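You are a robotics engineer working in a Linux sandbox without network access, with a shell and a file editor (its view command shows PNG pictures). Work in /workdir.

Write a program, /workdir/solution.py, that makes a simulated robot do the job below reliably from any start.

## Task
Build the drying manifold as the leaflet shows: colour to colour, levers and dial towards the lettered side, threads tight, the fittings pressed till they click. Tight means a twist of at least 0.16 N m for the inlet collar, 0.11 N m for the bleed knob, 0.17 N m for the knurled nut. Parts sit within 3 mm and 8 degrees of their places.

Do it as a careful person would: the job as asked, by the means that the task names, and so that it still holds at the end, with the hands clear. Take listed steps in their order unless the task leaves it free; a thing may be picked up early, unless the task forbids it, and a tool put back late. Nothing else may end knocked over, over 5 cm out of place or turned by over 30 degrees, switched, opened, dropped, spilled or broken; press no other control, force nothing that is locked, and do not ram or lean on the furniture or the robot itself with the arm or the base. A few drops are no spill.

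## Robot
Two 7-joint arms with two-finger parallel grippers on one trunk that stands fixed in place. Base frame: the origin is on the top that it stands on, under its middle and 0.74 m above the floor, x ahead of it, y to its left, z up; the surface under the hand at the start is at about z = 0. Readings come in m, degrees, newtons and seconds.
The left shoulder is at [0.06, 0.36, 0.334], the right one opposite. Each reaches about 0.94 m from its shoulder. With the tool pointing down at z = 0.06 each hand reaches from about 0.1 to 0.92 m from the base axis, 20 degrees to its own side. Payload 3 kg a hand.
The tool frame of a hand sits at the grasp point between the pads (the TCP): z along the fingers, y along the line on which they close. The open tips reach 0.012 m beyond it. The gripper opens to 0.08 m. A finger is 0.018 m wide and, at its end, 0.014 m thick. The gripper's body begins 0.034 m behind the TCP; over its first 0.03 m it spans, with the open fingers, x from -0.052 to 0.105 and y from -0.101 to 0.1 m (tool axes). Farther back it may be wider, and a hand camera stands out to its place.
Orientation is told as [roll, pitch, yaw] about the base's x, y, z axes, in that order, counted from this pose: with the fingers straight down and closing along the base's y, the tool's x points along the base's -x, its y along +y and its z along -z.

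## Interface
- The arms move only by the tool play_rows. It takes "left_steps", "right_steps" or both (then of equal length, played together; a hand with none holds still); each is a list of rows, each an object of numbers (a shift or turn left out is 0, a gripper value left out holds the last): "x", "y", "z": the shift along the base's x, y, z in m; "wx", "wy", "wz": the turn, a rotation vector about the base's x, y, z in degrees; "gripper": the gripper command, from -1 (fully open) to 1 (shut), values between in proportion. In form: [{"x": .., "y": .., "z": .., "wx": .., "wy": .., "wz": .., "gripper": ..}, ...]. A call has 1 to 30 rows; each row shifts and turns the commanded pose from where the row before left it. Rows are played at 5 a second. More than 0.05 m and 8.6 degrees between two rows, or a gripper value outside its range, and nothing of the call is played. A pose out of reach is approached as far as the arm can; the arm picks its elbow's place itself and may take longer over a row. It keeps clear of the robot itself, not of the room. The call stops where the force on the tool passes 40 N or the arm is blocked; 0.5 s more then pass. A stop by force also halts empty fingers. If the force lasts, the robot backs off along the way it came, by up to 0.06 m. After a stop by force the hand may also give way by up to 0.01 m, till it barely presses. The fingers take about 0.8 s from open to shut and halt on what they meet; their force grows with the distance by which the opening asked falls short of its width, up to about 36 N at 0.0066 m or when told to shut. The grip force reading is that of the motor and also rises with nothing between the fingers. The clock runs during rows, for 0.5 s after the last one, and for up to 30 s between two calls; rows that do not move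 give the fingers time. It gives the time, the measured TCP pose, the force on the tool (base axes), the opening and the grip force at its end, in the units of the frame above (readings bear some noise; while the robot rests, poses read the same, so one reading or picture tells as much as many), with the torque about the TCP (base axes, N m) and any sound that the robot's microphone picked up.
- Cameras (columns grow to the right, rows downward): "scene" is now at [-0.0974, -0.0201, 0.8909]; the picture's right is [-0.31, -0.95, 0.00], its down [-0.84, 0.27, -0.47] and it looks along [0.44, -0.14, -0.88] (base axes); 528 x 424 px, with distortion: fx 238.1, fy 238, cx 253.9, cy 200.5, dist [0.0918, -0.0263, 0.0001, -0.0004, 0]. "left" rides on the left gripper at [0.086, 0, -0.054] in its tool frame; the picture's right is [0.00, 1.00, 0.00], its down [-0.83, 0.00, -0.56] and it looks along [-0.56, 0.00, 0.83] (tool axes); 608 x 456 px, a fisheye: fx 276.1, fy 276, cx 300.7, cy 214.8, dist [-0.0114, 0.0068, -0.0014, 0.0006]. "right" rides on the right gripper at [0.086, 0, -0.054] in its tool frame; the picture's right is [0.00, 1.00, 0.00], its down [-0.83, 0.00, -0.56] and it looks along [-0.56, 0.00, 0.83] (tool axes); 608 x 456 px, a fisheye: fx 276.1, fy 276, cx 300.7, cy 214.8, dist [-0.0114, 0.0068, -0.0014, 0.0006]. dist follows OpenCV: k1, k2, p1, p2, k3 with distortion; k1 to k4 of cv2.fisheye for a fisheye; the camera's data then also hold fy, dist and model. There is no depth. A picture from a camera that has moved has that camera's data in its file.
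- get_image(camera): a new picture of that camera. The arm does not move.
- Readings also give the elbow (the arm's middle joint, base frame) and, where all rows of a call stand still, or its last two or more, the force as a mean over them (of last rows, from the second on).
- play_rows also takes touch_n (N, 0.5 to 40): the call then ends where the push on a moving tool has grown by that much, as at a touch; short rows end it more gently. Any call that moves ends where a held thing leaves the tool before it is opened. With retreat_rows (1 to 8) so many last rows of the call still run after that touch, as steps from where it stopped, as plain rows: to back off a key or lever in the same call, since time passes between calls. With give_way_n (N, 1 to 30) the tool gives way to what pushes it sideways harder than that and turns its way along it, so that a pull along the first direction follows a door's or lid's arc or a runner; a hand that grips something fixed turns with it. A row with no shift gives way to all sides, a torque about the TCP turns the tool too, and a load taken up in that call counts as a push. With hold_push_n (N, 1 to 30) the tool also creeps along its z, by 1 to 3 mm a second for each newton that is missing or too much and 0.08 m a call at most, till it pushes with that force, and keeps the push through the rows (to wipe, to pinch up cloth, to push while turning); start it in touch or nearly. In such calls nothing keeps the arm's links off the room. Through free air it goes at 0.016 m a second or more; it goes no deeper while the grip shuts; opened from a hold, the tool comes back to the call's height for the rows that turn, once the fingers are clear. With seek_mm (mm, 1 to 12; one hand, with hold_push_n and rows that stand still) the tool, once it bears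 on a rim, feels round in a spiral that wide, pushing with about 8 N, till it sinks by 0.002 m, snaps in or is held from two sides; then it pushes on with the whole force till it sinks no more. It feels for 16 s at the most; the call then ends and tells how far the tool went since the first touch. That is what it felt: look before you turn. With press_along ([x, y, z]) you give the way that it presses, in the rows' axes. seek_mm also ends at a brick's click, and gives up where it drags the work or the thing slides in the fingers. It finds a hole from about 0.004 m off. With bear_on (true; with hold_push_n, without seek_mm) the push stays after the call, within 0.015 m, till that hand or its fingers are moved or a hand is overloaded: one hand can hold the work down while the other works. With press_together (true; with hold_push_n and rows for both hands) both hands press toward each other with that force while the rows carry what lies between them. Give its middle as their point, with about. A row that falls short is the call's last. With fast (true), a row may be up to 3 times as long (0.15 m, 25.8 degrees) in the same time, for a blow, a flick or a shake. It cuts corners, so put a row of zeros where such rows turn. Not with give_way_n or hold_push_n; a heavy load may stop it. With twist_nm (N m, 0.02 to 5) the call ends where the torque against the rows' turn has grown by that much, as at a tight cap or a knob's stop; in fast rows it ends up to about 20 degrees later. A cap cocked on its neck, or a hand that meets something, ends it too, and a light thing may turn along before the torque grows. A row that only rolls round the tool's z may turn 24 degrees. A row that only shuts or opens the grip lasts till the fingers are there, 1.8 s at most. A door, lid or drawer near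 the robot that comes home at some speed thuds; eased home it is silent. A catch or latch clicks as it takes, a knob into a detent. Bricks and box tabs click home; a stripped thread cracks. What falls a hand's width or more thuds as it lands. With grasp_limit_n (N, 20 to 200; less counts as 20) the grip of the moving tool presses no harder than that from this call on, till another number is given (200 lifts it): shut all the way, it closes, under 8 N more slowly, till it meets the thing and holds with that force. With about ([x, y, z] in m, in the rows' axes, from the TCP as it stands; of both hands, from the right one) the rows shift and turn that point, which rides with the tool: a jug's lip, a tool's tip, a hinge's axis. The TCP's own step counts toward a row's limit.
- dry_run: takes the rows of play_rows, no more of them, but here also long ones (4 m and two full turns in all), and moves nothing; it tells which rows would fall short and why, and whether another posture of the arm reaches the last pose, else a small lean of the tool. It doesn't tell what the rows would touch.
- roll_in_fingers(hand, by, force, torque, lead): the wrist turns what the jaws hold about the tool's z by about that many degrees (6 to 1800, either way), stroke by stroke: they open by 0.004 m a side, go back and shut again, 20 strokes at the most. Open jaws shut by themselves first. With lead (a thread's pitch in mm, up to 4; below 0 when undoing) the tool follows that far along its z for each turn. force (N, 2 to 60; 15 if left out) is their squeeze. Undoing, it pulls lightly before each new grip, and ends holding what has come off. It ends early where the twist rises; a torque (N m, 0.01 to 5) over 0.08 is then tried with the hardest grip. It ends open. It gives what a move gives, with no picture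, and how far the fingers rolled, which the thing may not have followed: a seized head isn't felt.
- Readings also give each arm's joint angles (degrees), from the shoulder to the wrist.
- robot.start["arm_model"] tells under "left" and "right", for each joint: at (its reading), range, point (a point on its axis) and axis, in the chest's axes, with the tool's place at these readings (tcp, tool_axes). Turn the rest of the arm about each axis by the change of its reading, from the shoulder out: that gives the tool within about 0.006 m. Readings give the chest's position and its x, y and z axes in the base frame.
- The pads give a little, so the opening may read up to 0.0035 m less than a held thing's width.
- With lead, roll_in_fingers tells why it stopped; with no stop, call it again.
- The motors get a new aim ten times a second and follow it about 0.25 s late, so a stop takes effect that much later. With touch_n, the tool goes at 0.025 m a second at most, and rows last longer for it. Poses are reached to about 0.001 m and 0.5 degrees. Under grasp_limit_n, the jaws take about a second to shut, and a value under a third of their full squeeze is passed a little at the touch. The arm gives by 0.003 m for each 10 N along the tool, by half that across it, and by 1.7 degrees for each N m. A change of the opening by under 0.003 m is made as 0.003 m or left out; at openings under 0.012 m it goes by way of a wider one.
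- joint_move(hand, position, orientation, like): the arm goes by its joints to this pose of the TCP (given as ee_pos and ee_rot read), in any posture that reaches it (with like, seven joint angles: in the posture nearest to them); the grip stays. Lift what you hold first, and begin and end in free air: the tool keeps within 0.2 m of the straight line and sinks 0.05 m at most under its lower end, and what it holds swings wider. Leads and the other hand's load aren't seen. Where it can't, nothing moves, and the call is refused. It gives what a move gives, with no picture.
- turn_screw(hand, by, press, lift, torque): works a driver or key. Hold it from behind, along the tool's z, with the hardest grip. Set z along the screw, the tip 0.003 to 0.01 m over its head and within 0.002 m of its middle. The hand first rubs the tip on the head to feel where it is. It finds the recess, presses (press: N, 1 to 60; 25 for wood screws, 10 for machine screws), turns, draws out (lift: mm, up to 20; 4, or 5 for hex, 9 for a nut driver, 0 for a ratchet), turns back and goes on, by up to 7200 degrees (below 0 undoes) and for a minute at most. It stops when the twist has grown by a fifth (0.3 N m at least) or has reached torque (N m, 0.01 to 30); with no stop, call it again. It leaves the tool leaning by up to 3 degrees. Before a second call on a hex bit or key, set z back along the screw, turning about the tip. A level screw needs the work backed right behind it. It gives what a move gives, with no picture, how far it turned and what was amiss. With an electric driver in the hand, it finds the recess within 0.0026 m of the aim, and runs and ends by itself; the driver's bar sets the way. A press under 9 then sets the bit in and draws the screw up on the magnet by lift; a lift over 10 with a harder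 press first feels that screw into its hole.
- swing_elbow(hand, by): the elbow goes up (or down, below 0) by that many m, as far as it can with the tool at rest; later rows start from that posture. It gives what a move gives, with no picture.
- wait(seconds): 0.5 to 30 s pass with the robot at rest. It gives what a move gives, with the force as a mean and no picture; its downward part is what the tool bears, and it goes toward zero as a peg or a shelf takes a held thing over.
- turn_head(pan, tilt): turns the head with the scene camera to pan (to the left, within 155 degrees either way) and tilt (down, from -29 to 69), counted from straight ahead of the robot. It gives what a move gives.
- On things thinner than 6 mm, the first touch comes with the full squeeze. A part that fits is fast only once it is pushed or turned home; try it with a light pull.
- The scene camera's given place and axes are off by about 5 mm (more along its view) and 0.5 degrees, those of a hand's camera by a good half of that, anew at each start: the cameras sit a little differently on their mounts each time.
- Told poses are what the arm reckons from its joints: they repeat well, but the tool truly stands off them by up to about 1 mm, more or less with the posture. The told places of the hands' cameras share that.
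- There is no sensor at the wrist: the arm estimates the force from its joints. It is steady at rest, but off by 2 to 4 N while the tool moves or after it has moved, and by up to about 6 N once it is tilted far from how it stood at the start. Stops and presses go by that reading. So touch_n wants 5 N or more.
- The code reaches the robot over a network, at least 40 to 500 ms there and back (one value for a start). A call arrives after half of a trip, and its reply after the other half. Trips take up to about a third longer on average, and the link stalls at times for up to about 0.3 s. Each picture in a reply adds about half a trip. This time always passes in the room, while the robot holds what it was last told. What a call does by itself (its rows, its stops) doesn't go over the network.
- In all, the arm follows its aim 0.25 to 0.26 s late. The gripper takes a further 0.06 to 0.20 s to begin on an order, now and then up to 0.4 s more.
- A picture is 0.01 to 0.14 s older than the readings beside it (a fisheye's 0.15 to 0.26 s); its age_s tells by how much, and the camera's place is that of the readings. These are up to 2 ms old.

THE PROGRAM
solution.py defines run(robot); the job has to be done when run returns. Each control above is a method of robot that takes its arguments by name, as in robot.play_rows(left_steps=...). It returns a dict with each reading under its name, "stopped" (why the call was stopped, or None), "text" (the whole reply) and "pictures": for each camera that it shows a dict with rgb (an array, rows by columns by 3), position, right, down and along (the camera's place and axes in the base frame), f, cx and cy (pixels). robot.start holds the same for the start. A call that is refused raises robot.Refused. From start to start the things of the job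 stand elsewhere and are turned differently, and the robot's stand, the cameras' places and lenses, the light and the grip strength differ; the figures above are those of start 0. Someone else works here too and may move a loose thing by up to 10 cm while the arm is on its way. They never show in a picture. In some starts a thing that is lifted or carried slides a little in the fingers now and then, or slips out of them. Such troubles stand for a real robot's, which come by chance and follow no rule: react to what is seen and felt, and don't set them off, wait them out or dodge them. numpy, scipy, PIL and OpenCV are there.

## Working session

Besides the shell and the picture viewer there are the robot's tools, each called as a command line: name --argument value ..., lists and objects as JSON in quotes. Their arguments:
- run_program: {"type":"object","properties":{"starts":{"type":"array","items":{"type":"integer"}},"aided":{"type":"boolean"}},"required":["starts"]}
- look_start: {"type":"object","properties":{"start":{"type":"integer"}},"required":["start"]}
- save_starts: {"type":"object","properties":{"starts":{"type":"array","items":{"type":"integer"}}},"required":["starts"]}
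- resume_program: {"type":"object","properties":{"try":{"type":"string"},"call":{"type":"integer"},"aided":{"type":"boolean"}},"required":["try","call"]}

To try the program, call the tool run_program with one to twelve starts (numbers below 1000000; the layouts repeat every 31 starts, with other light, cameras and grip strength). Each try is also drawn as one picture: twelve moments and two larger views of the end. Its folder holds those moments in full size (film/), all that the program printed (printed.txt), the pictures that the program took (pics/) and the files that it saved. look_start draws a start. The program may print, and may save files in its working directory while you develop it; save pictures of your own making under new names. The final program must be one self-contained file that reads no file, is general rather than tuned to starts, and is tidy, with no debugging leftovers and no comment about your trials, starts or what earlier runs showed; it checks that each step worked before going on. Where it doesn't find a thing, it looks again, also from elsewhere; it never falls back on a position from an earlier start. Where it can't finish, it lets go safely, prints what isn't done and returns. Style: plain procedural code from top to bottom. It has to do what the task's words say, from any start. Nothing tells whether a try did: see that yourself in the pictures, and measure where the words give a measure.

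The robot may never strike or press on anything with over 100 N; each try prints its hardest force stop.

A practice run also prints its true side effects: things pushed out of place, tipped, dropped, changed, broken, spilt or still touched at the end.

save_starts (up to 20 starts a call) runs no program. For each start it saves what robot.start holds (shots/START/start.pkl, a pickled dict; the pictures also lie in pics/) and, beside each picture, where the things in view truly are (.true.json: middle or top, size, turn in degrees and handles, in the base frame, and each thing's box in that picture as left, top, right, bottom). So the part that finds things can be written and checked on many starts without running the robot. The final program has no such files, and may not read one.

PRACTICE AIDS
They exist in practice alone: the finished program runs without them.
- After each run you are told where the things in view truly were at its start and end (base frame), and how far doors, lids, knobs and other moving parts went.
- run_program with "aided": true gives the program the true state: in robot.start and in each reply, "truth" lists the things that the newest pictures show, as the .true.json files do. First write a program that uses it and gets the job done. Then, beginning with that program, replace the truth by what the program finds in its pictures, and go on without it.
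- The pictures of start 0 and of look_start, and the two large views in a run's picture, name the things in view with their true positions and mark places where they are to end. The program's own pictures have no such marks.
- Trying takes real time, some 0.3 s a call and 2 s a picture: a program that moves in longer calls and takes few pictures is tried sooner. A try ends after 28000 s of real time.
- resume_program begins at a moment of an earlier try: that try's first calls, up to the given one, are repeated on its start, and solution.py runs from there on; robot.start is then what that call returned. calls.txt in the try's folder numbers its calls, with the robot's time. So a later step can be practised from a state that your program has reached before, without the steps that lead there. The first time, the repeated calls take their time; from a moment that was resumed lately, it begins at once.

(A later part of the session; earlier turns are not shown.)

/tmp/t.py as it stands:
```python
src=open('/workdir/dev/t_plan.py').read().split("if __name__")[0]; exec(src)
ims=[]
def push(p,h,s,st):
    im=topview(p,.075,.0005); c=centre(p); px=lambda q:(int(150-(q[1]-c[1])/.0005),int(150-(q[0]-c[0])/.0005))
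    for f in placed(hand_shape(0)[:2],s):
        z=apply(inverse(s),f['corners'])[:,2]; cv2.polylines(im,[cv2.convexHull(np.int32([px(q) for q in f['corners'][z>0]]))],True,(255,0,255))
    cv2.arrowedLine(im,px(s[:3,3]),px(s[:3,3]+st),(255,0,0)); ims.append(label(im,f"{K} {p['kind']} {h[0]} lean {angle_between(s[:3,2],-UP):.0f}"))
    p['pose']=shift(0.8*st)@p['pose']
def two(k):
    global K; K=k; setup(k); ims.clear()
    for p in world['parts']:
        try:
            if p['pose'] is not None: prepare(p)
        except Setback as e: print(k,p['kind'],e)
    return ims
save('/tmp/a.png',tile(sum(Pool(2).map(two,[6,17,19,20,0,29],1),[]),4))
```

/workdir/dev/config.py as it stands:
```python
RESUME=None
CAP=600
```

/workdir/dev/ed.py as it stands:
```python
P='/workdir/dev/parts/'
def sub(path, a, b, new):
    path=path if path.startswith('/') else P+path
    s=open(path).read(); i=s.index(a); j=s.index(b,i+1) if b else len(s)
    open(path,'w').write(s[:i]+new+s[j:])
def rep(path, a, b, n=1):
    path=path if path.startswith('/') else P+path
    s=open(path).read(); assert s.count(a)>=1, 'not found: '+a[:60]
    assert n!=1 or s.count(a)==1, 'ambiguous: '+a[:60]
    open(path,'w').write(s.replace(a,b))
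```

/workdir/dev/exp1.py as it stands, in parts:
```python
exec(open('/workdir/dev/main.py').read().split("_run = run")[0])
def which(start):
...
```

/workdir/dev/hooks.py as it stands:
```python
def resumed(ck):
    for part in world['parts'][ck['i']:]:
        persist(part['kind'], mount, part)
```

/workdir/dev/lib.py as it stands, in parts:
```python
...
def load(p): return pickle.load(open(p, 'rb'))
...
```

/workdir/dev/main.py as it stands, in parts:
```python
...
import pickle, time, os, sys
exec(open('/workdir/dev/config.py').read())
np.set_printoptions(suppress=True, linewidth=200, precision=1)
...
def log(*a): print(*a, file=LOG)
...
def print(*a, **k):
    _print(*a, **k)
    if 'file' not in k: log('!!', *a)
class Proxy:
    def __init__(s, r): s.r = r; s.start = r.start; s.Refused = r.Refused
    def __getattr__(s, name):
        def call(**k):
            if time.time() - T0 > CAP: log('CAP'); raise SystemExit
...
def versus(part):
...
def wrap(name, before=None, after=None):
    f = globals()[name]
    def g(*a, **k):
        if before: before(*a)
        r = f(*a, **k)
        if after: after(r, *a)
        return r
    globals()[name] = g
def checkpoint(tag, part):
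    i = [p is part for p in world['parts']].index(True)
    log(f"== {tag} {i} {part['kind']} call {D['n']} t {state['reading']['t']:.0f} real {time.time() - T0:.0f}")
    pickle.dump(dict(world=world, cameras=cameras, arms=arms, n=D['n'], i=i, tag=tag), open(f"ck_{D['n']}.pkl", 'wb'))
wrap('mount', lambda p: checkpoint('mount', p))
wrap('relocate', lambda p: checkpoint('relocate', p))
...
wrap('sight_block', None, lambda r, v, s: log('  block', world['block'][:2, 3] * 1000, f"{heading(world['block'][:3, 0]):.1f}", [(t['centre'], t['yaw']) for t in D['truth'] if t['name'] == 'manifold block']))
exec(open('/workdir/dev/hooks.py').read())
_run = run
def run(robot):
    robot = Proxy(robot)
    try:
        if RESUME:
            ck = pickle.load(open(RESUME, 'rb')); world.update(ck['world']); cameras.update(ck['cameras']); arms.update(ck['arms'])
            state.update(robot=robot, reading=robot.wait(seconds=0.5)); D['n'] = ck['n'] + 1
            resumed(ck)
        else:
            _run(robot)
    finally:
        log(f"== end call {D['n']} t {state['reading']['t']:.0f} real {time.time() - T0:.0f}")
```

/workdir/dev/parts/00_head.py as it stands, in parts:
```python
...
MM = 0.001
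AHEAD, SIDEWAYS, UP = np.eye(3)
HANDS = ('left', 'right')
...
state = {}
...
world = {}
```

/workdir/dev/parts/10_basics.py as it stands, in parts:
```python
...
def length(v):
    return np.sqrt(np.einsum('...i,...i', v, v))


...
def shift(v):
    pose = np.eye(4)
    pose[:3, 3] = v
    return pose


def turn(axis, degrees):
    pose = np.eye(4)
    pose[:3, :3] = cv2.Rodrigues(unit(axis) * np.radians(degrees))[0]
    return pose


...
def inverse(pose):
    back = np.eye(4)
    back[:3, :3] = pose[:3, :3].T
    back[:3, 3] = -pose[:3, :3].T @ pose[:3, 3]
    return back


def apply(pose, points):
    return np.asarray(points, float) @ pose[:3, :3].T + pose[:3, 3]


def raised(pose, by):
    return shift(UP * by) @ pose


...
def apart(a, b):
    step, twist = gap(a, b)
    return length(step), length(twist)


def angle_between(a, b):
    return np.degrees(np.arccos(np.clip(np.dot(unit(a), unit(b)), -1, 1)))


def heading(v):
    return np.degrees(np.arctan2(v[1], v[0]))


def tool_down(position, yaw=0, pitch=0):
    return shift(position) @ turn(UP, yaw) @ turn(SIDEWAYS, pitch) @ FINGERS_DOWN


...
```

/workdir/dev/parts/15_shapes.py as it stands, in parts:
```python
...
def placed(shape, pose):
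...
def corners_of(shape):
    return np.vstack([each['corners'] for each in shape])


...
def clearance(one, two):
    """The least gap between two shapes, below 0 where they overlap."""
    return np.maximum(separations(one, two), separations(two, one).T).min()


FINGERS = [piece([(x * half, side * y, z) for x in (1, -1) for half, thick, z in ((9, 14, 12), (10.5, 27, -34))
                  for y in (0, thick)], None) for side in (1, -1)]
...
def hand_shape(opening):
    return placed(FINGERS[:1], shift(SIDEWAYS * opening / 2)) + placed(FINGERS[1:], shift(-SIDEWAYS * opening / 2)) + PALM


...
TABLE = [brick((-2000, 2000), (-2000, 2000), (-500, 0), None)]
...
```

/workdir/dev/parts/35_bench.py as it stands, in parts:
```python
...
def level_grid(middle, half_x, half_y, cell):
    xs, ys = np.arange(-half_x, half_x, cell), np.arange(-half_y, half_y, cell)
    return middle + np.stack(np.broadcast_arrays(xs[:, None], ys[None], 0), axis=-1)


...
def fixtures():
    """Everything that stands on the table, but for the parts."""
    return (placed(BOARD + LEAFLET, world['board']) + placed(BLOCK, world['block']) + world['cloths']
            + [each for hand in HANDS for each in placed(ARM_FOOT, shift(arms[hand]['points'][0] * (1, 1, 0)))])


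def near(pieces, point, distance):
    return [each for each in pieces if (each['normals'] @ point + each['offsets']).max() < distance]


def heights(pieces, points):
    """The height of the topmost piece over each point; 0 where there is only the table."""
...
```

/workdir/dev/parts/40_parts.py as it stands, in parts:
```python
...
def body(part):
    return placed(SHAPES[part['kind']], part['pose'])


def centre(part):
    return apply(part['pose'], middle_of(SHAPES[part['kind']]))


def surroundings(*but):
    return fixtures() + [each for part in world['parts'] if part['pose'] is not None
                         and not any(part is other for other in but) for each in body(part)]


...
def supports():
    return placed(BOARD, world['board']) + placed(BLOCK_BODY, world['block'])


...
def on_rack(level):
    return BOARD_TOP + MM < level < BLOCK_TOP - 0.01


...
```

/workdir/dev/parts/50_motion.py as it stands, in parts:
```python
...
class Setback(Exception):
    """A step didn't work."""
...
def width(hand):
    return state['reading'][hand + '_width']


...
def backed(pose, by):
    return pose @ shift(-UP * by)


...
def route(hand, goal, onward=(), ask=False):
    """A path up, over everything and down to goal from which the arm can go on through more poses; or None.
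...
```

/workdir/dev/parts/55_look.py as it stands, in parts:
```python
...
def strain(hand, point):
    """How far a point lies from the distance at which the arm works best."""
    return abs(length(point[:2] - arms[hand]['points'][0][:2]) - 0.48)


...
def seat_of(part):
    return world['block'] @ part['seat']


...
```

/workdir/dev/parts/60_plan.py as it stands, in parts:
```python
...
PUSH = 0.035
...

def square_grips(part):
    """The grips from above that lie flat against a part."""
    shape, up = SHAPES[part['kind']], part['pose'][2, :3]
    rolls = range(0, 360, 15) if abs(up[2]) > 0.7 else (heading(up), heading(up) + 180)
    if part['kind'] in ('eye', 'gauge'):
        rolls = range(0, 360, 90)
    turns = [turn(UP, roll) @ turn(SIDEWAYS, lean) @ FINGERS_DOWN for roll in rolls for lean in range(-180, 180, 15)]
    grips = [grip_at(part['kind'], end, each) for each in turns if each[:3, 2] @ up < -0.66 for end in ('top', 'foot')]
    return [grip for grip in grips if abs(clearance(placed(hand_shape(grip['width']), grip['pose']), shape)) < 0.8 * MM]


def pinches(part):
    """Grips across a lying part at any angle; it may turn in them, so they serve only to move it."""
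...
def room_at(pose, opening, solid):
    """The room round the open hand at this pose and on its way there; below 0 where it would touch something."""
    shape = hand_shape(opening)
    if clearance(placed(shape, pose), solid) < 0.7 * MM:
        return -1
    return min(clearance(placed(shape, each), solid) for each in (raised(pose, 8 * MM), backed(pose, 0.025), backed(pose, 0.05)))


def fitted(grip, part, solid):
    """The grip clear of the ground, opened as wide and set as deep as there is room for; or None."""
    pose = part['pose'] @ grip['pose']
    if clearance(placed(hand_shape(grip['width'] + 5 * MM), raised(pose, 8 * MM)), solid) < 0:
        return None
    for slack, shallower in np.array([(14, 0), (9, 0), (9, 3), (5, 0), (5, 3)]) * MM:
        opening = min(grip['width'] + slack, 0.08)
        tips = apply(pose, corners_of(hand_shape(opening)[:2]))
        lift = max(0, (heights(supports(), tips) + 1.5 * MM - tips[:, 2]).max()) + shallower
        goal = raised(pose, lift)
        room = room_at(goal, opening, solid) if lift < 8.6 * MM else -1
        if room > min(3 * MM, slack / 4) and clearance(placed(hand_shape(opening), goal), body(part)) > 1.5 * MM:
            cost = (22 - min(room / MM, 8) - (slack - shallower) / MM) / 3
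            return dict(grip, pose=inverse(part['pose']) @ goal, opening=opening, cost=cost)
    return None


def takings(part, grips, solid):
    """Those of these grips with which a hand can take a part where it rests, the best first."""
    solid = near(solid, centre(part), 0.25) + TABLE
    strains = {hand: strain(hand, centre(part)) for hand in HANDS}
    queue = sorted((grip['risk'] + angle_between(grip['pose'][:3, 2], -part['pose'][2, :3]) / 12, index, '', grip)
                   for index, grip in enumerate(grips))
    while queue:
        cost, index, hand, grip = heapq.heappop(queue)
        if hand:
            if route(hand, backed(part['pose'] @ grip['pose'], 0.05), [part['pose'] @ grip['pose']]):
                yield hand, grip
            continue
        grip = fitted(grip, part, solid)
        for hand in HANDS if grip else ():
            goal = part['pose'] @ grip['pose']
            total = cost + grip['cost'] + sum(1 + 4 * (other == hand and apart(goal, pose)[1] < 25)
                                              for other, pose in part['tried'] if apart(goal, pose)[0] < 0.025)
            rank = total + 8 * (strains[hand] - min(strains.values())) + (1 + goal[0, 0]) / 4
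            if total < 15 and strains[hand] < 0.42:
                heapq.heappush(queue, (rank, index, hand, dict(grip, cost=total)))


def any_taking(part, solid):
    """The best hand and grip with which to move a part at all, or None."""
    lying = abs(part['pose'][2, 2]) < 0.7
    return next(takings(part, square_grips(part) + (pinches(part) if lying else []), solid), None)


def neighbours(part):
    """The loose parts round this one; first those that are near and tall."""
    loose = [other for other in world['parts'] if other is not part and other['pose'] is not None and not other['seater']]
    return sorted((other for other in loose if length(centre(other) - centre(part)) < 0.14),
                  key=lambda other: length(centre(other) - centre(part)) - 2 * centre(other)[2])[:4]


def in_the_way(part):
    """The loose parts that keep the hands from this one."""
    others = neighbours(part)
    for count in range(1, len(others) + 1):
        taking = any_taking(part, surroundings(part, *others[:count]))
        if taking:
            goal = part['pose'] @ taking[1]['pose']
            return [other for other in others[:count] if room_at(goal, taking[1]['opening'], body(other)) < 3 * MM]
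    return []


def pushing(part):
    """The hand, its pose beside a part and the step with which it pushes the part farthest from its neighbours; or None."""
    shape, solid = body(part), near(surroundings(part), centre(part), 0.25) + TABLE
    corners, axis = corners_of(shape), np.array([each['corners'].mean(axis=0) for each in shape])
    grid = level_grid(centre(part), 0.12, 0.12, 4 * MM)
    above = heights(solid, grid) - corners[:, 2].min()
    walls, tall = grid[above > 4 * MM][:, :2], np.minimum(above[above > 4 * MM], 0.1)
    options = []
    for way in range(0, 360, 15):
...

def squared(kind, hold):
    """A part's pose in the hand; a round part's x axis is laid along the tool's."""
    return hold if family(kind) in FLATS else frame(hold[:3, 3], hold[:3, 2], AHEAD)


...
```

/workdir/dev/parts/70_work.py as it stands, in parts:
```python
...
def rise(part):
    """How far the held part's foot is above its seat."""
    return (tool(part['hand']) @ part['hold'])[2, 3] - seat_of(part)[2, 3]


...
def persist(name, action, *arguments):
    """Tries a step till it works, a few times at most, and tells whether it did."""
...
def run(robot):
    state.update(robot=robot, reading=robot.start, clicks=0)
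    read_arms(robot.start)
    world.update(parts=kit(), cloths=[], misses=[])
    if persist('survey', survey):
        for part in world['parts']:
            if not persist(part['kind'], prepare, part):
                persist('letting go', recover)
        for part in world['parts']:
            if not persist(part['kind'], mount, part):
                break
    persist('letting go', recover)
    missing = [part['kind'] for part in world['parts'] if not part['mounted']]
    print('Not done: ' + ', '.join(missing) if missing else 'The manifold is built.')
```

```bash
cd /workdir && export OMP_NUM_THREADS=1 OPENBLAS_NUM_THREADS=1 && python - <<'EOF'
exec(open('/workdir/dev/ed.py').read())
sub('60_plan.py', "def fitted", "def takings", '''def fitted(grip, part, solid):
    """The grip clear of the ground, opened as wide and set as deep as there is room for; or None."""
    pose, shape = part['pose'] @ grip['pose'], body(part)
    if clearance(placed(hand_shape(grip['width'] + 5 * MM), raised(pose, 8 * MM)), solid) < 0:
        return None
    for slack, shallower in np.array([(14, 0), (9, 0), (9, 3), (5, 0), (5, 3), (9, 8.5)]) * MM:
        opening = min(grip['width'] + slack, 0.08)
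        tips = apply(pose, corners_of(hand_shape(opening)[:2]))
        lift = max(0, (heights(supports(), tips) + 1.5 * MM - tips[:, 2]).max()) + shallower
        goal = raised(pose, lift)
        deep = lift < 8.6 * MM and (shallower < 4 * MM or corners_of(shape)[:, 2].max() - tips[:, 2].min() > 0.017 and upright(part))
        room = room_at(goal, opening, solid) if deep else -1
        if room > min(3 * MM, slack / 4) and clearance(placed(hand_shape(opening), goal), shape) > 1.5 * MM:
            cost = (22 - min(room / MM, 8) - (slack - shallower) / MM) / 3
            return dict(grip, pose=inverse(part['pose']) @ goal, opening=opening, cost=cost)
    return None


''')
rep('60_plan.py', """    lying = abs(part['pose'][2, 2]) < 0.7
    return next(takings(part, square_grips(part) + (pinches(part) if lying else []), solid), None)""", """    return next(takings(part, square_grips(part) + ([] if upright(part) else pinches(part)), solid), None)""")
rep('60_plan.py', "rolls = range(0, 360, 15) if abs(up[2]) > 0.7 else", "rolls = range(0, 360, 15) if upright(part) else")
rep('60_plan.py', "def square_grips", '''def upright(part):
    return abs(part['pose'][2, 2]) > 0.7


def square_grips''')
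sub('60_plan.py', "def pushing", "def squared", '''def pushes(part, solid):
    """The steps in which a part can slide, each with how near it stays to what stands round it."""
    shape = body(part)
    axis, grid = np.array([each['corners'].mean(axis=0) for each in shape]), level_grid(centre(part), 0.12, 0.12, 4 * MM)
    above = heights(solid, grid) - corners_of(shape)[:, 2].min()
    walls, tall = grid[above > 4 * MM][:, :2], np.minimum(above[above > 4 * MM], 0.1)
    for way in range(0, 360, 15):
        steps = [turn(UP, way)[:3, 0] * PUSH * share for share in (0.25, 0.5, 0.75, 1)]
        steps = list(itertools.takewhile(lambda step: clearance(placed(shape, shift(0.7 * step + 4 * MM * UP)), fixtures()) > -MM, steps))
        if len(steps) > 1:
            room = [(length((axis + step)[:, None, :2] - walls) - 0.4 * tall).min(initial=0.06) for step in steps]
            yield -np.mean(room) / MM, way, length(steps[-1])


def pushing(part):
    """The hand, its pose beside a part and the step with which it pushes the part farthest into the open; or None."""
    shape, solid = body(part), near(surroundings(part), centre(part), 0.25) + TABLE
    corners = np.vstack([corners_of(shape), shape[0]['corners'].mean(axis=0)])
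    options = sorted((cost + abs(slant) / 8 + abs(aside) / 4 + abs(lean) / 8, way, far, slant, aside, roll, lean)
                     for (cost, way, far), slant, aside, roll, lean in itertools.product(
                         pushes(part, solid), (0, 15, -15, 30, -30), (0, 8, -8, 16, -16), range(0, 360, 90), (0, 20, -20)))
    for _, way, far, slant, aside, roll, lean in options:
        step, toward = turn(UP, way)[:3, 0] * far, turn(UP, way + slant)
        start = tool_down(corners[-1] + toward[:3, 1] * aside * MM, way + slant + roll, lean)
        tips = apply(start, corners_of(FINGERS)[corners_of(FINGERS)[:, 2] > 0])
        own, fingers = (apply(inverse(toward), points) for points in (corners, tips))
        beside = np.maximum(fingers[:, 1].min() - own[:, 1], own[:, 1] - fingers[:, 1].max())
        if beside[-1] > 2 * MM:
            continue
        back = toward[:3, 0] * (own[beside <= 2 * MM, 0].min() - fingers[:, 0].max() - 3.5 * MM)
        floor = heights(supports(), np.vstack([tips + back + step * by for by in (0, 0.5, 1)])).max() + 1.5 * MM
        start = shift(back + UP * (floor - tips[:, 2].min())) @ start
        if (floor < corners[-1, 2] + 3 * MM and room_at(start, 0, solid + shape) > MM
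                and all(clearance(placed(hand_shape(0), shift(step * by) @ start), solid) > MM for by in (0.5, 1))):
            for hand in sorted(HANDS, key=lambda hand: strain(hand, corners[-1])):
                tried = any(other == hand and apart(start, pose)[0] < 8 * MM for other, pose in part['tried'])
                if not tried and route(hand, backed(start, 0.05), [start, shift(step) @ start]):
                    return hand, start, step
    return None


def way_out(part):
    """The part to move first so as to free this one, with the push for it if it is not to be taken."""
    if any_taking(part, surroundings(part)):
        return part, None
    for other in in_the_way(part) + neighbours(part, 0.06):
        if any_taking(other, surroundings(other)):
            return other, None
    racked = upright(part) and on_rack(heights(supports(), centre(part)[None])[0])
    stroke = None if racked else pushing(part)
    if stroke:
        return part, stroke
    for other in neighbours(part, 0.14):
        if any_taking(other, surroundings(other)):
            return other, None
    raise Setback('no hand can get at it')


''')
rep('60_plan.py', "def neighbours(part):", "def neighbours(part, within):")
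rep('60_plan.py', "centre(part)) < 0.14),", "centre(part)) < within),")
rep('60_plan.py', "others = neighbours(part)", "others = neighbours(part, 0.14)")
EOF
time python /tmp/t.py
```

```text
real	1m36.138s
user	3m7.490s
sys	0m0.189s
```

View /tmp/a.png

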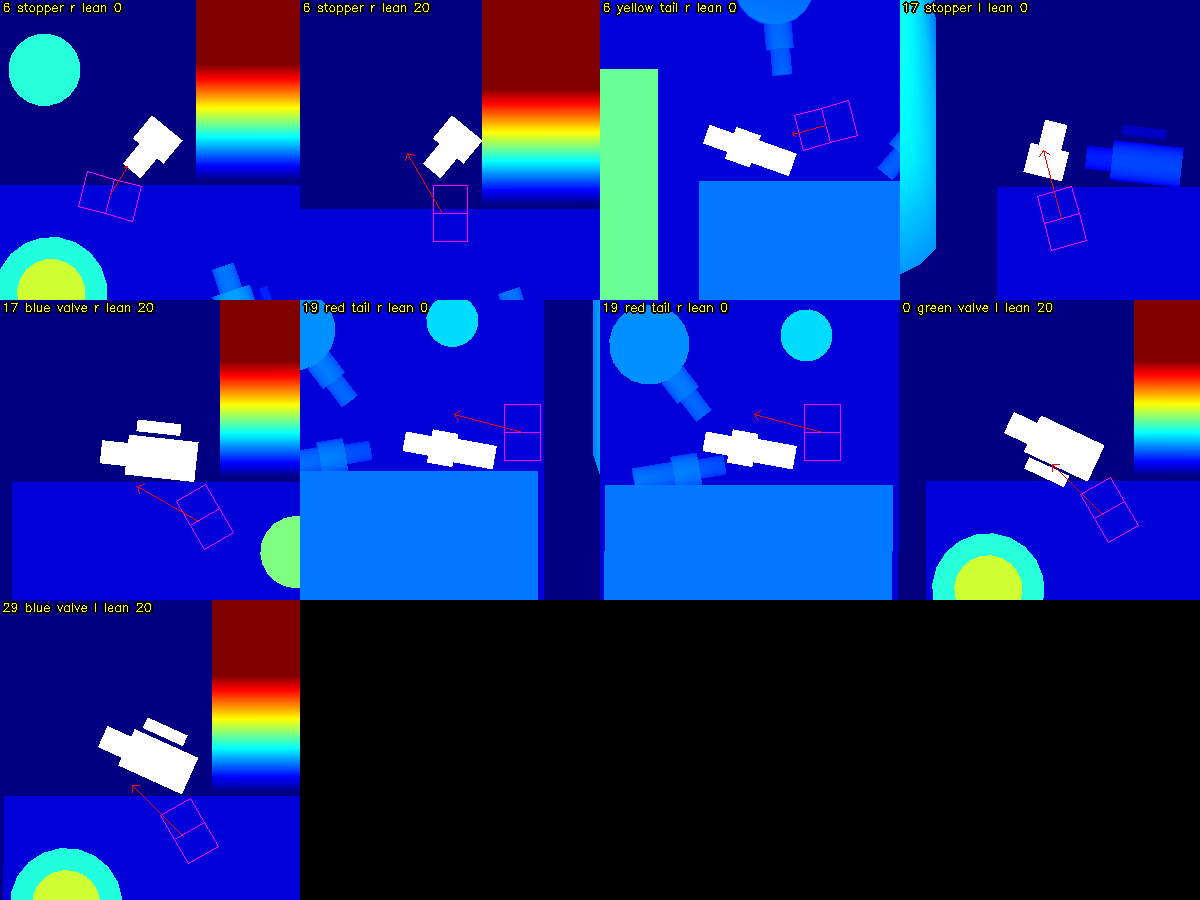

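```bash
cd /workdir && export OMP_NUM_THREADS=1 OPENBLAS_NUM_THREADS=1 && python - <<'EOF'
exec(open('/workdir/dev/ed.py').read())
rep('60_plan.py', """        if len(steps) > 1:
            room = [(length((axis + step)[:, None, :2] - walls) - 0.4 * tall).min(initial=0.06) for step in steps]
            yield -np.mean(room) / MM, way, length(steps[-1])""", """        room = [(length((axis + step)[:, None, :2] - walls) - 0.4 * tall).min(initial=0.06) for step in [0] + steps]
        if len(steps) > 1 and room[-1] > room[0] + MM:
            yield -np.mean(room[1:]) / MM, way, length(steps[-1])""")
rep('60_plan.py', "if beside[-1] > 2 * MM:", "if beside[-1] > 0:")
rep('60_plan.py', "own[beside <= 2 * MM, 0]", "own[beside <= 0, 0]")
s=open('/workdir/dev/main.py').read()
i=s.index("wrap('mount'"); j=s.index("exec(open('/workdir/dev/hooks.py')")
s=s[:i]+'''def dump(tag, part, views, **more):
    keep = ('rgb', 'told', 'pose', 'hand', 'camera', 'model', 'dist', 'f', 'fy', 'cx', 'cy')
    pickle.dump(dict(views=[{k: v[k] for k in keep} for v in views], world=world, cameras=cameras, i=[p is part for p in world['parts']].index(True),
                     reading={k: v for k, v in state['reading'].items() if k not in ('pictures', 'truth')}, truth=D['truth'], **more), open(f"{tag}_{D['pics']:03d}.pkl", 'wb'))
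wrap('photograph', None, lambda r, c: D.update(view=r))
wrap('mount', lambda p: checkpoint('mount', p))
wrap('survey', None, lambda r: log('survey', [f"{p['kind']} {p.get('score', 0):.2f}" for p in world['parts'] if p.get('score', 0) < 0.55], f"t {state['reading']['t']:.0f} real {time.time() - T0:.0f}"))
wrap('free', lambda p: checkpoint('free', p))
wrap('confirm', lambda p, v, e: dump('confirm', p, v), lambda r, p, v, e: log(f" confirm {p['kind']} pic{D['pics']} n{len(v)} {p.get('score', 0):.2f}", versus(p)))
wrap('take', lambda h, p, g: log(f" take {p['kind']} {h} {g['end']} w{g['width'] * 1000:.0f} o{g['opening'] * 1000:.0f} cost {g.get('cost', 0):.1f} lean {angle_between((p['pose'] @ g['pose'])[:3, 2], -UP):.0f}"),
     lambda r, h, p, g: log(f"  taken pic{D['pics']} w{width(h) * 1000:.1f}"))
wrap('push', lambda p, h, s, st: log(f" push {p['kind']} {h} {s[:3, 3] * 1000} step {st * 1000} lean {angle_between(s[:3, 2], -UP):.0f}"))
wrap('regard', lambda p, v, g: (dump('regard', p, v), log('  regard before', versus(p))), lambda r, p, v, g: log(f"  regard after pic{D['pics']} {r:.2f}", versus(p)))
wrap('hand_over', None, lambda r, p: log(f"  handed w{width(p['hand']) * 1000:.1f}"))
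wrap('enter', None, lambda r, p: log(f"  entered rise {rise(p) * 1000:.1f}"))
wrap('screw', None, lambda r, p: log(f"  screwed {r}"))
wrap('release', lambda p: log(f"  release rise {rise(p) * 1000:.1f}"))
wrap('inspect', None, lambda r, h, p: (dump('inspect', p, [D['view']]), log(f"  inspect pic{D['pics']} {r:.2f} rise {(p['pose'] - seat_of(p))[2, 3] * 1000:.1f}", versus(p))))
wrap('sight_block', None, lambda r, v, s: log('  block', world['block'][:2, 3] * 1000, f"{heading(world['block'][:3, 0]):.1f}", [(t['centre'], t['yaw']) for t in D['truth'] if t['name'] == 'manifold block']))
'''+s[j:]
s=s.replace("""            ck = pickle.load(open(RESUME, 'rb')); world""","""            state['clicks'] = 0; ck = pickle.load(open(RESUME, 'rb')); world""")
s=s.replace("    if 'file' not in k: log('!!', *a)", """    if 'file' not in k:
        log('!!', *a)
        e = sys.exc_info()[1]
        if e is not None and not isinstance(e, Setback):
            import traceback; log(traceback.format_exc())""")
s=s.replace("""    finally:
        log(f"== end""","""    finally:
        log(f"cpu {time.process_time():.0f}")
        log(f"== end""")
open('/workdir/dev/main.py','w').write(s)
open('/workdir/dev/config.py','w').write("RESUME=None\nCAP=2700\n")
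rep('70_work.py', """            if not persist(part['kind'], mount, part):
                break
""", """            persist(part['kind'], mount, part)
""")
EOF
dev/build.sh main.py; df -h /workdir | tail -1; du -sh runs; free -g | head -2
```

```text
1769 solution.py
/dev/vda        252G  2.7G   79G   4% /
1.1G	runs
               total        used        free      shared  buff/cache   available
Mem:               3           0           3           0           0           3
```

run_program --starts '[31,58,59,48,50,41,33,37]' --aided true

```text
start 31: the program ran to its end; ended at 2343 s after 830 calls; force stops 2, the hardest at 40 N; side effects: mf collar is still touched; picture: runs/016_start31/film.png
truly, at the start (base frame, m): manifold block middle [0.405, -0.18, 0.04], turned -90.0 degrees; pleated filter middle [0.548, 0.116, 0.021], turned -157.0 degrees; hanging eye middle [0.263, -0.113, 0.037], turned -69.0 degrees; inlet collar middle [0.473, 0.105, 0.034], turned -90.0 degrees; knurled nut middle [0.173, -0.135, 0.013], turned -90.0 degrees; knurled nut middle [0.221, -0.283, 0.019], turned 31.0 degrees; bleed knob middle [0.338, -0.474, 0.026], turned -90.0 degrees; pressure gauge middle [0.435, -0.488, 0.018], turned 25.0 degrees; blanking stopper middle [0.29, 0.033, 0.019], turned -121.0 degrees; blanking stopper middle [0.446, 0.006, 0.019], turned 9.0 degrees; red valve middle [0.254, 0.128, 0.017], turned 49.0 degrees; blue valve middle [0.389, 0.11, 0.036], turned -90.0 degrees; yellow valve middle [0.285, -0.021, 0.017], turned -15.0 degrees; green valve middle [0.544, 0.075, 0.012], turned 155.0 degrees; red hose tail middle [0.467, -0.366, 0.017], turned 93.0 degrees; blue hose tail middle [0.499, -0.214, 0.017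], turned 173.0 degrees
truly, at the end (base frame, m): manifold block middle [0.419, -0.158, 0.04], turned -94.0 degrees; pleated filter middle [0.453, -0.048, 0.054], turned -164.0 degrees; hanging eye middle [0.28, -0.103, 0.037], turned -72.0 degrees; inlet collar middle [0.454, -0.048, 0.074], turned -113.0 degrees; knurled nut middle [0.173, -0.135, 0.013], turned -90.0 degrees; knurled nut middle [0.229, -0.268, 0.019], turned 28.0 degrees; bleed knob middle [0.336, -0.465, 0.026], turned -93.0 degrees; pressure gauge middle [0.482, -0.506, 0.015], turned -55.0 degrees; blanking stopper middle [0.306, 0.032, 0.019], turned -124.0 degrees; blanking stopper middle [0.243, 0.035, 0.019], turned 177.0 degrees; red valve middle [0.288, 0.139, 0.017], turned 51.0 degrees; blue valve middle [0.417, 0.117, 0.036], turned -92.0 degrees; yellow valve middle [0.306, -0.015, 0.017], turned -12.0 degrees; green valve middle [0.567, 0.091, 0.011], turned 164.0 degrees; red hose tail middle [0.47, -0.367, 0.018], turned -90.0 degrees; blue hose tail middle [0.503, -0.212, 0.018], turned 170.0 degrees
gauge: stopped on the way
collar: it is not home
collar: it is not home
collar: it is not home
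collar: it is not home

start 58: the program ran to its end; ended at 2584 s after 944 calls; force stops 3, the hardest at 40 N; side effects: mf hanger on the floor; mf nut1 is still touched; picture: runs/016_start58/film.png
truly, at the start (base frame, m): manifold block middle [0.405, -0.18, 0.04], turned -90.0 degrees; pleated filter middle [0.478, 0.025, 0.03], turned -90.0 degrees; hanging eye middle [0.2, -0.452, 0.037], turned -133.0 degrees; inlet collar middle [0.473, 0.105, 0.034], turned -90.0 degrees; knurled nut middle [0.142, -0.267, 0.01], turned 35.0 degrees; knurled nut middle [0.233, -0.273, 0.019], turned -173.0 degrees; bleed knob middle [0.439, -0.477, 0.022], turned -92.0 degrees; pressure gauge middle [0.483, -0.409, 0.018], turned -18.0 degrees; blanking stopper middle [0.292, 0.108, 0.019], turned -144.0 degrees; blanking stopper middle [0.425, 0.053, 0.019], turned 170.0 degrees; red valve middle [0.229, 0.086, 0.017], turned 85.0 degrees; blue valve middle [0.389, 0.11, 0.036], turned -90.0 degrees; yellow valve middle [0.265, -0.04, 0.017], turned -170.0 degrees; green valve middle [0.54, 0.088, 0.014], turned 71.0 degrees; red hose tail middle [0.446, -0.367, 0.017], turned 166.0 degrees; blue hose tail middle [0.338, -0.37, 0.035], turned -90.0 degrees
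truly, at the end (base frame, m): manifold block middle [0.431, -0.14, 0.04], turned -95.0 degrees; pleated filter middle [0.467, -0.031, 0.054], turned -90.0 degrees; inlet collar middle [0.468, -0.031, 0.074], turned -112.0 degrees; knurled nut middle [0.142, -0.267, 0.01], turned 35.0 degrees; knurled nut middle [0.463, -0.092, 0.064], turned 0.0 degrees; bleed knob middle [0.442, -0.461, 0.022], turned -96.0 degrees; pressure gauge middle [0.491, -0.39, 0.018], turned -22.0 degrees; blanking stopper middle [0.318, 0.126, 0.019], turned -148.0 degrees; blanking stopper middle [0.256, 0.06, 0.019], turned -179.0 degrees; red valve middle [0.274, 0.123, 0.017], turned 86.0 degrees; blue valve middle [0.434, 0.135, 0.036], turned -92.0 degrees; yellow valve middle [0.295, -0.008, 0.017], turned -168.0 degrees; green valve middle [0.586, 0.078, 0.009], turned 137.0 degrees; red hose tail middle [0.457, -0.346, 0.018], turned 162.0 degrees; blue hose tail middle [0.35, -0.341, 0.035], turned -94.0 degrees; yellow hose tail middle [0.256, -0.065, 0.018], turned 171.0 degrees
collar: it is not home
collar: it is not home
collar: it is not home
collar: the block is not where it was
collar: it is no longer there
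collar: the fingers met something
collar: the fingers met something
eye: its seat is out of reach
eye: no place to put it down
eye: no place to put it down
eye: no place to put it down
eye: no place to put it down
eye: no place to put it down
eye: no place to put it down
nut: it left the fingers
nut: the fingers met something
nut: the fingers met something
nut: the fingers met something
nut: the fingers met something

start 59: the program ran to its end; ended at 2007 s after 695 calls; force stops 1, the hardest at 40 N; side effects: mf collar is still touched; picture: runs/016_start59/film.png
truly, at the start (base frame, m): manifold block middle [0.405, -0.28, 0.04], turned -90.0 degrees; pleated filter middle [0.576, 0.004, 0.018], turned -94.0 degrees; hanging eye middle [0.265, -0.229, 0.037], turned 152.0 degrees; inlet collar middle [0.473, 0.005, 0.034], turned -90.0 degrees; knurled nut middle [0.216, -0.49, 0.019], turned -122.0 degrees; knurled nut middle [0.19, -0.359, 0.019], turned 57.0 degrees; bleed knob middle [0.338, -0.574, 0.026], turned -90.0 degrees; pressure gauge middle [0.487, -0.479, 0.018], turned -33.0 degrees; blanking stopper middle [0.275, -0.084, 0.019], turned -149.0 degrees; blanking stopper middle [0.393, -0.042, 0.026], turned -90.0 degrees; red valve middle [0.273, 0.029, 0.017], turned 173.0 degrees; blue valve middle [0.389, 0.01, 0.036], turned -90.0 degrees; yellow valve middle [0.292, -0.16, 0.017], turned 151.0 degrees; green valve middle [0.454, -0.103, 0.017], turned -51.0 degrees; red hose tail middle [0.435, -0.556, 0.017], turned 127.0 degrees; blue hose tail middle [0.338, -0.47, 0.035], turned -90.0 degrees
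truly, at the end (base frame, m): manifold block middle [0.415, -0.267, 0.04], turned -96.0 degrees; pleated filter middle [0.452, -0.157, 0.054], turned 13.0 degrees; hanging eye middle [0.276, -0.225, 0.037], turned 150.0 degrees; inlet collar middle [0.453, -0.158, 0.074], turned -102.0 degrees; knurled nut middle [0.215, -0.481, 0.019], turned -124.0 degrees; knurled nut middle [0.195, -0.35, 0.019], turned 54.0 degrees; bleed knob middle [0.333, -0.571, 0.026], turned -93.0 degrees; pressure gauge middle [0.486, -0.483, 0.018], turned -35.0 degrees; blanking stopper middle [0.283, -0.085, 0.019], turned -151.0 degrees; blanking stopper middle [0.412, -0.042, 0.026], turned -93.0 degrees; red valve middle [0.29, 0.035, 0.017], turned 174.0 degrees; blue valve middle [0.411, 0.01, 0.036], turned -92.0 degrees; yellow valve middle [0.304, -0.153, 0.017], turned 153.0 degrees; green valve middle [0.469, -0.101, 0.017], turned -55.0 degrees; red hose tail middle [0.432, -0.561, 0.018], turned -55.0 degrees; blue hose tail middle [0.338, -0.467, 0.035], turned -92.0 degrees
filter: the fingers did not close on it
collar: it is not home
collar: it is not home
collar: it is not home
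collar: it is not home

start 48: the program ran to its end; ended at 3025 s after 1094 calls; force stops 0; side effects: mf bleed is still touched; picture: runs/016_start48/film.png
truly, at the start (base frame, m): manifold block middle [0.373, -0.173, 0.04], turned 92.0 degrees; pleated filter middle [0.493, -0.005, 0.03], turned -8.0 degrees; hanging eye middle [0.251, -0.46, 0.037], turned -135.0 degrees; inlet collar middle [0.473, 0.105, 0.034], turned -90.0 degrees; knurled nut middle [0.246, -0.13, 0.019], turned -104.0 degrees; knurled nut middle [0.136, -0.118, 0.01], turned -126.0 degrees; bleed knob middle [0.467, -0.373, 0.022], turned -36.0 degrees; pressure gauge middle [0.481, -0.468, 0.018], turned 142.0 degrees; blanking stopper middle [0.26, 0.094, 0.019], turned 136.0 degrees; blanking stopper middle [0.546, 0.11, 0.01], turned -14.0 degrees; red valve middle [0.256, -0.229, 0.017], turned -169.0 degrees; blue valve middle [0.544, 0.068, 0.01], turned 175.0 degrees; yellow valve middle [0.266, -0.079, 0.017], turned -7.0 degrees; green valve middle [0.389, 0.006, 0.036], turned -90.0 degrees; red hose tail middle [0.422, -0.461, 0.017], turned -169.0 degrees; blue hose tail middle [0.465, -0.268, 0.017], turned 121.0 degrees
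truly, at the end (base frame, m): manifold block middle [0.356, -0.176, 0.04], turned 85.0 degrees; hanging eye middle [0.328, -0.182, 0.077], turned 85.0 degrees; inlet collar middle [0.318, -0.285, 0.074], turned -107.0 degrees; knurled nut middle [0.324, -0.223, 0.064], turned 111.0 degrees; knurled nut middle [0.331, -0.139, 0.068], turned -149.0 degrees; bleed knob middle [0.339, -0.048, 0.05], turned -41.0 degrees; pressure gauge middle [0.462, 0.054, 0.018], turned -129.0 degrees; blanking stopper middle [0.259, 0.092, 0.019], turned 135.0 degrees; blanking stopper middle [0.221, 0.047, 0.019], turned -78.0 degrees; red valve middle [0.25, -0.232, 0.017], turned -167.0 degrees; blue valve middle [0.559, 0.077, 0.008], turned -3.0 degrees; yellow valve middle [0.264, -0.084, 0.017], turned -6.0 degrees; green valve middle [0.388, 0.0, 0.036], turned -91.0 degrees; red hose tail middle [0.419, -0.434, 0.018], turned -2.0 degrees; blue hose tail middle [0.294, 0.189, 0.025], turned -170.0 degrees; yellow hose tail middle [0.427, -0.387, 0.018], turned 1.0 degrees
red tail: the fingers did not close on it
red tail: no hand can get at it
red tail: no hand can get at it
red tail: no hand can get at it
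red tail: the fingers did not close on it
red tail: not found
red tail: not found

start 50: the program ran to its end; ended at 3112 s after 1122 calls; force stops 0; side effects: none; picture: runs/016_start50/film.png
truly, at the start (base frame, m): manifold block middle [0.405, 0.02, 0.04], turned -90.0 degrees; pleated filter middle [0.486, 0.32, 0.03], turned -173.0 degrees; hanging eye middle [0.292, -0.267, 0.037], turned 86.0 degrees; inlet collar middle [0.594, 0.286, 0.025], turned -57.0 degrees; knurled nut middle [0.122, -0.074, 0.01], turned 91.0 degrees; knurled nut middle [0.255, 0.041, 0.019], turned 29.0 degrees; bleed knob middle [0.489, -0.251, 0.022], turned -177.0 degrees; pressure gauge middle [0.474, -0.18, 0.018], turned 127.0 degrees; blanking stopper middle [0.271, 0.148, 0.019], turned 107.0 degrees; blanking stopper middle [0.499, 0.242, 0.019], turned -179.0 degrees; red valve middle [0.295, 0.099, 0.017], turned 86.0 degrees; blue valve middle [0.459, 0.265, 0.017], turned 171.0 degrees; yellow valve middle [0.236, 0.278, 0.017], turned -114.0 degrees; green valve middle [0.429, 0.199, 0.018], turned 158.0 degrees; red hose tail middle [0.425, -0.25, 0.017], turned 170.0 degrees; blue hose tail middle [0.338, -0.17, 0.035], turned -90.0 degrees
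truly, at the end (base frame, m): manifold block middle [0.405, 0.02, 0.04], turned -90.0 degrees; pleated filter middle [0.486, 0.32, 0.03], turned -173.0 degrees; hanging eye middle [0.292, -0.267, 0.037], turned 86.0 degrees; inlet collar middle [0.594, 0.286, 0.025], turned -57.0 degrees; knurled nut middle [0.122, -0.074, 0.01], turned 91.0 degrees; knurled nut middle [0.255, 0.041, 0.019], turned 29.0 degrees; bleed knob middle [0.489, -0.251, 0.022], turned -177.0 degrees; pressure gauge middle [0.474, -0.18, 0.018], turned 127.0 degrees; blanking stopper middle [0.271, 0.148, 0.019], turned 107.0 degrees; blanking stopper middle [0.499, 0.242, 0.019], turned -179.0 degrees; red valve middle [0.295, 0.099, 0.017], turned 86.0 degrees; blue valve middle [0.459, 0.265, 0.017], turned 171.0 degrees; yellow valve middle [0.236, 0.278, 0.017], turned -114.0 degrees; red hose tail middle [0.421, -0.221, 0.017], turned -171.0 degrees; blue hose tail middle [0.338, -0.17, 0.035], turned -90.0 degrees; yellow hose tail middle [0.235, -0.045, 0.017], turned 13.0 degrees
green valve: it left the fingers
green valve: not found
green valve: not found
green valve: not found
green valve: not found
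green valve: not found
green valve: not found
red tail: the fingers did not close on it
green tail: not found

start 41: the program ran to its end; ended at 1972 s after 721 calls; force stops 2, the hardest at 40 N; side effects: none; picture: runs/016_start41/film.png
truly, at the start (base frame, m): manifold block middle [0.405, -0.18, 0.04], turned -90.0 degrees; pleated filter middle [0.462, 0.016, 0.03], turned 31.0 degrees; hanging eye middle [0.295, -0.246, 0.037], turned -97.0 degrees; inlet collar middle [0.473, 0.105, 0.034], turned -90.0 degrees; knurled nut middle [0.228, -0.053, 0.019], turned 111.0 degrees; knurled nut middle [0.21, -0.386, 0.019], turned -115.0 degrees; bleed knob middle [0.335, -0.546, 0.013], turned -167.0 degrees; pressure gauge middle [0.438, -0.385, 0.018], turned -16.0 degrees; blanking stopper middle [0.262, 0.001, 0.019], turned 86.0 degrees; blanking stopper middle [0.545, 0.125, 0.01], turned 130.0 degrees; red valve middle [0.304, -0.002, 0.033], turned 111.0 degrees; blue valve middle [0.441, 0.059, 0.017], turned 83.0 degrees; yellow valve middle [0.274, 0.118, 0.017], turned 126.0 degrees; green valve middle [0.495, -0.184, 0.017], turned -148.0 degrees; red hose tail middle [0.442, -0.442, 0.017], turned -167.0 degrees; blue hose tail middle [0.338, -0.37, 0.035], turned -90.0 degrees
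truly, at the end (base frame, m): manifold block middle [0.41, -0.16, 0.04], turned -94.0 degrees; pleated filter middle [0.446, -0.05, 0.054], turned -5.0 degrees; hanging eye middle [0.3, -0.236, 0.037], turned -100.0 degrees; inlet collar middle [0.446, -0.05, 0.074], turned -144.0 degrees; knurled nut middle [0.242, -0.041, 0.019], turned 109.0 degrees; knurled nut middle [0.21, -0.372, 0.019], turned -117.0 degrees; bleed knob middle [0.335, -0.546, 0.013], turned -167.0 degrees; pressure gauge middle [0.287, -0.083, 0.018], turned -20.0 degrees; blanking stopper middle [0.276, 0.004, 0.019], turned -97.0 degrees; red valve middle [0.32, 0.007, 0.033], turned 108.0 degrees; blue valve middle [0.46, 0.058, 0.017], turned 75.0 degrees; yellow valve middle [0.304, 0.133, 0.017], turned 132.0 degrees; green valve middle [0.235, -0.087, 0.017], turned 35.0 degrees; red hose tail middle [0.249, 0.068, 0.018], turned -45.0 degrees; blue hose tail middle [0.338, -0.362, 0.035], turned -92.0 degrees; yellow hose tail middle [0.509, -0.132, 0.018], turned 137.0 degrees
gauge: the fingers did not close on it
green valve: the fingers did not close on it
collar: it is not home
collar: it is not home
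collar: it is not home

start 33: the program ran to its end; ended at 1814 s after 665 calls; force stops 1, the hardest at 40 N; side effects: mf collar is still touched; picture: runs/016_start33/film.png
truly, at the start (base frame, m): manifold block middle [0.405, -0.18, 0.04], turned -90.0 degrees; pleated filter middle [0.477, 0.013, 0.03], turned -128.0 degrees; hanging eye middle [0.258, -0.18, 0.037], turned -90.0 degrees; inlet collar middle [0.473, 0.105, 0.034], turned -90.0 degrees; knurled nut middle [0.213, -0.139, 0.019], turned 103.0 degrees; knurled nut middle [0.115, -0.171, 0.01], turned -141.0 degrees; bleed knob middle [0.497, -0.431, 0.022], turned 111.0 degrees; pressure gauge middle [0.44, -0.42, 0.018], turned 41.0 degrees; blanking stopper middle [0.299, -0.079, 0.019], turned -59.0 degrees; blanking stopper middle [0.56, 0.05, 0.014], turned -9.0 degrees; red valve middle [0.313, -0.196, 0.017], turned 52.0 degrees; blue valve middle [0.597, 0.121, 0.008], turned -144.0 degrees; yellow valve middle [0.226, 0.081, 0.017], turned -156.0 degrees; green valve middle [0.389, 0.006, 0.036], turned -90.0 degrees; red hose tail middle [0.426, -0.491, 0.017], turned -171.0 degrees; blue hose tail middle [0.504, -0.327, 0.017], turned 130.0 degrees
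truly, at the end (base frame, m): manifold block middle [0.415, -0.158, 0.04], turned -94.0 degrees; pleated filter middle [0.449, -0.049, 0.054], turned -144.0 degrees; hanging eye middle [0.269, -0.169, 0.037], turned -93.0 degrees; inlet collar middle [0.45, -0.048, 0.074], turned -155.0 degrees; knurled nut middle [0.227, -0.125, 0.019], turned 100.0 degrees; knurled nut middle [0.115, -0.171, 0.01], turned -141.0 degrees; bleed knob middle [0.495, -0.429, 0.022], turned 108.0 degrees; pressure gauge middle [0.439, -0.415, 0.018], turned 38.0 degrees; blanking stopper middle [0.316, -0.071, 0.019], turned -62.0 degrees; blanking stopper middle [0.562, 0.049, 0.014], turned -9.0 degrees; red valve middle [0.325, -0.186, 0.017], turned 51.0 degrees; blue valve middle [0.597, 0.121, 0.008], turned -144.0 degrees; yellow valve middle [0.246, 0.093, 0.017], turned -155.0 degrees; green valve middle [0.41, 0.012, 0.036], turned -92.0 degrees; red hose tail middle [0.423, -0.487, 0.018], turned 6.0 degrees; blue hose tail middle [0.508, -0.327, 0.018], turned 127.0 degrees
collar: it is not home
collar: it is not home
collar: it is not home
collar: it is not home

start 37: the program ran to its end; ended at 2290 s after 773 calls; force stops 0; side effects: mf collar is still touched; picture: runs/016_start37/film.png
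truly, at the start (base frame, m): manifold block middle [0.405, -0.28, 0.04], turned -90.0 degrees; pleated filter middle [0.587, 0.009, 0.021], turned 100.0 degrees; hanging eye middle [0.266, -0.346, 0.037], turned 173.0 degrees; inlet collar middle [0.473, 0.005, 0.034], turned -90.0 degrees; knurled nut middle [0.241, -0.503, 0.019], turned -15.0 degrees; knurled nut middle [0.144, -0.435, 0.01], turned 110.0 degrees; bleed knob middle [0.338, -0.574, 0.026], turned -90.0 degrees; pressure gauge middle [0.498, -0.489, 0.018], turned 95.0 degrees; blanking stopper middle [0.235, 0.003, 0.019], turned 114.0 degrees; blanking stopper middle [0.545, -0.044, 0.01], turned 50.0 degrees; red valve middle [0.261, -0.052, 0.017], turned 43.0 degrees; blue valve middle [0.465, -0.092, 0.017], turned -72.0 degrees; yellow valve middle [0.271, -0.253, 0.017], turned -71.0 degrees; green valve middle [0.389, -0.094, 0.036], turned -90.0 degrees; red hose tail middle [0.393, -0.574, 0.035], turned -90.0 degrees; blue hose tail middle [0.338, -0.47, 0.035], turned -90.0 degrees
truly, at the end (base frame, m): manifold block middle [0.421, -0.27, 0.04], turned -101.0 degrees; pleated filter middle [0.469, -0.166, 0.054], turned 99.0 degrees; hanging eye middle [0.283, -0.337, 0.037], turned 169.0 degrees; inlet collar middle [0.469, -0.166, 0.074], turned -107.0 degrees; knurled nut middle [0.246, -0.492, 0.019], turned -20.0 degrees; knurled nut middle [0.144, -0.435, 0.01], turned 110.0 degrees; bleed knob middle [0.338, -0.57, 0.026], turned -94.0 degrees; pressure gauge middle [0.503, -0.496, 0.018], turned 91.0 degrees; blanking stopper middle [0.268, 0.02, 0.019], turned 144.0 degrees; blanking stopper middle [0.587, -0.029, 0.01], turned 0.0 degrees; red valve middle [0.301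, -0.043, 0.017], turned 43.0 degrees; blue valve middle [0.497, -0.1, 0.017], turned -72.0 degrees; yellow valve middle [0.292, -0.246, 0.017], turned -72.0 degrees; green valve middle [0.423, -0.095, 0.036], turned -94.0 degrees; red hose tail middle [0.392, -0.573, 0.035], turned -94.0 degrees; blue hose tail middle [0.332, -0.681, 0.023], turned 138.0 degrees
stopper: it is no longer there
yellow tail: no place to put it down
yellow tail: no place to put it down
yellow tail: no place to put it down
yellow tail: no place to put it down
yellow tail: no place to put it down
yellow tail: no place to put it down
yellow tail: no place to put it down
letting go: no place to put it down
letting go: no place to put it down
letting go: no place to put it down
letting go: no place to put it down
letting go: no place to put it down
letting go: no place to put it down
letting go: no place to put it down
green tail: it cannot be looked at
green tail: no place to put it down
green tail: no place to put it down
green tail: no place to put it down
green tail: no place to put it down
green tail: no place to put it down
green tail: no place to put it down
letting go: no place to put it down
letting go: no place to put it down
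letting go: no place to put it down
letting go: no place to put it down
letting go: no place to put it down
letting go: no place to put it down
letting go: no place to put it down
collar: the block is not where it was
collar: it is no longer there
collar: the fingers did not close on it
collar: the fingers did not close on it
collar: it is not home
collar: it is not home
```

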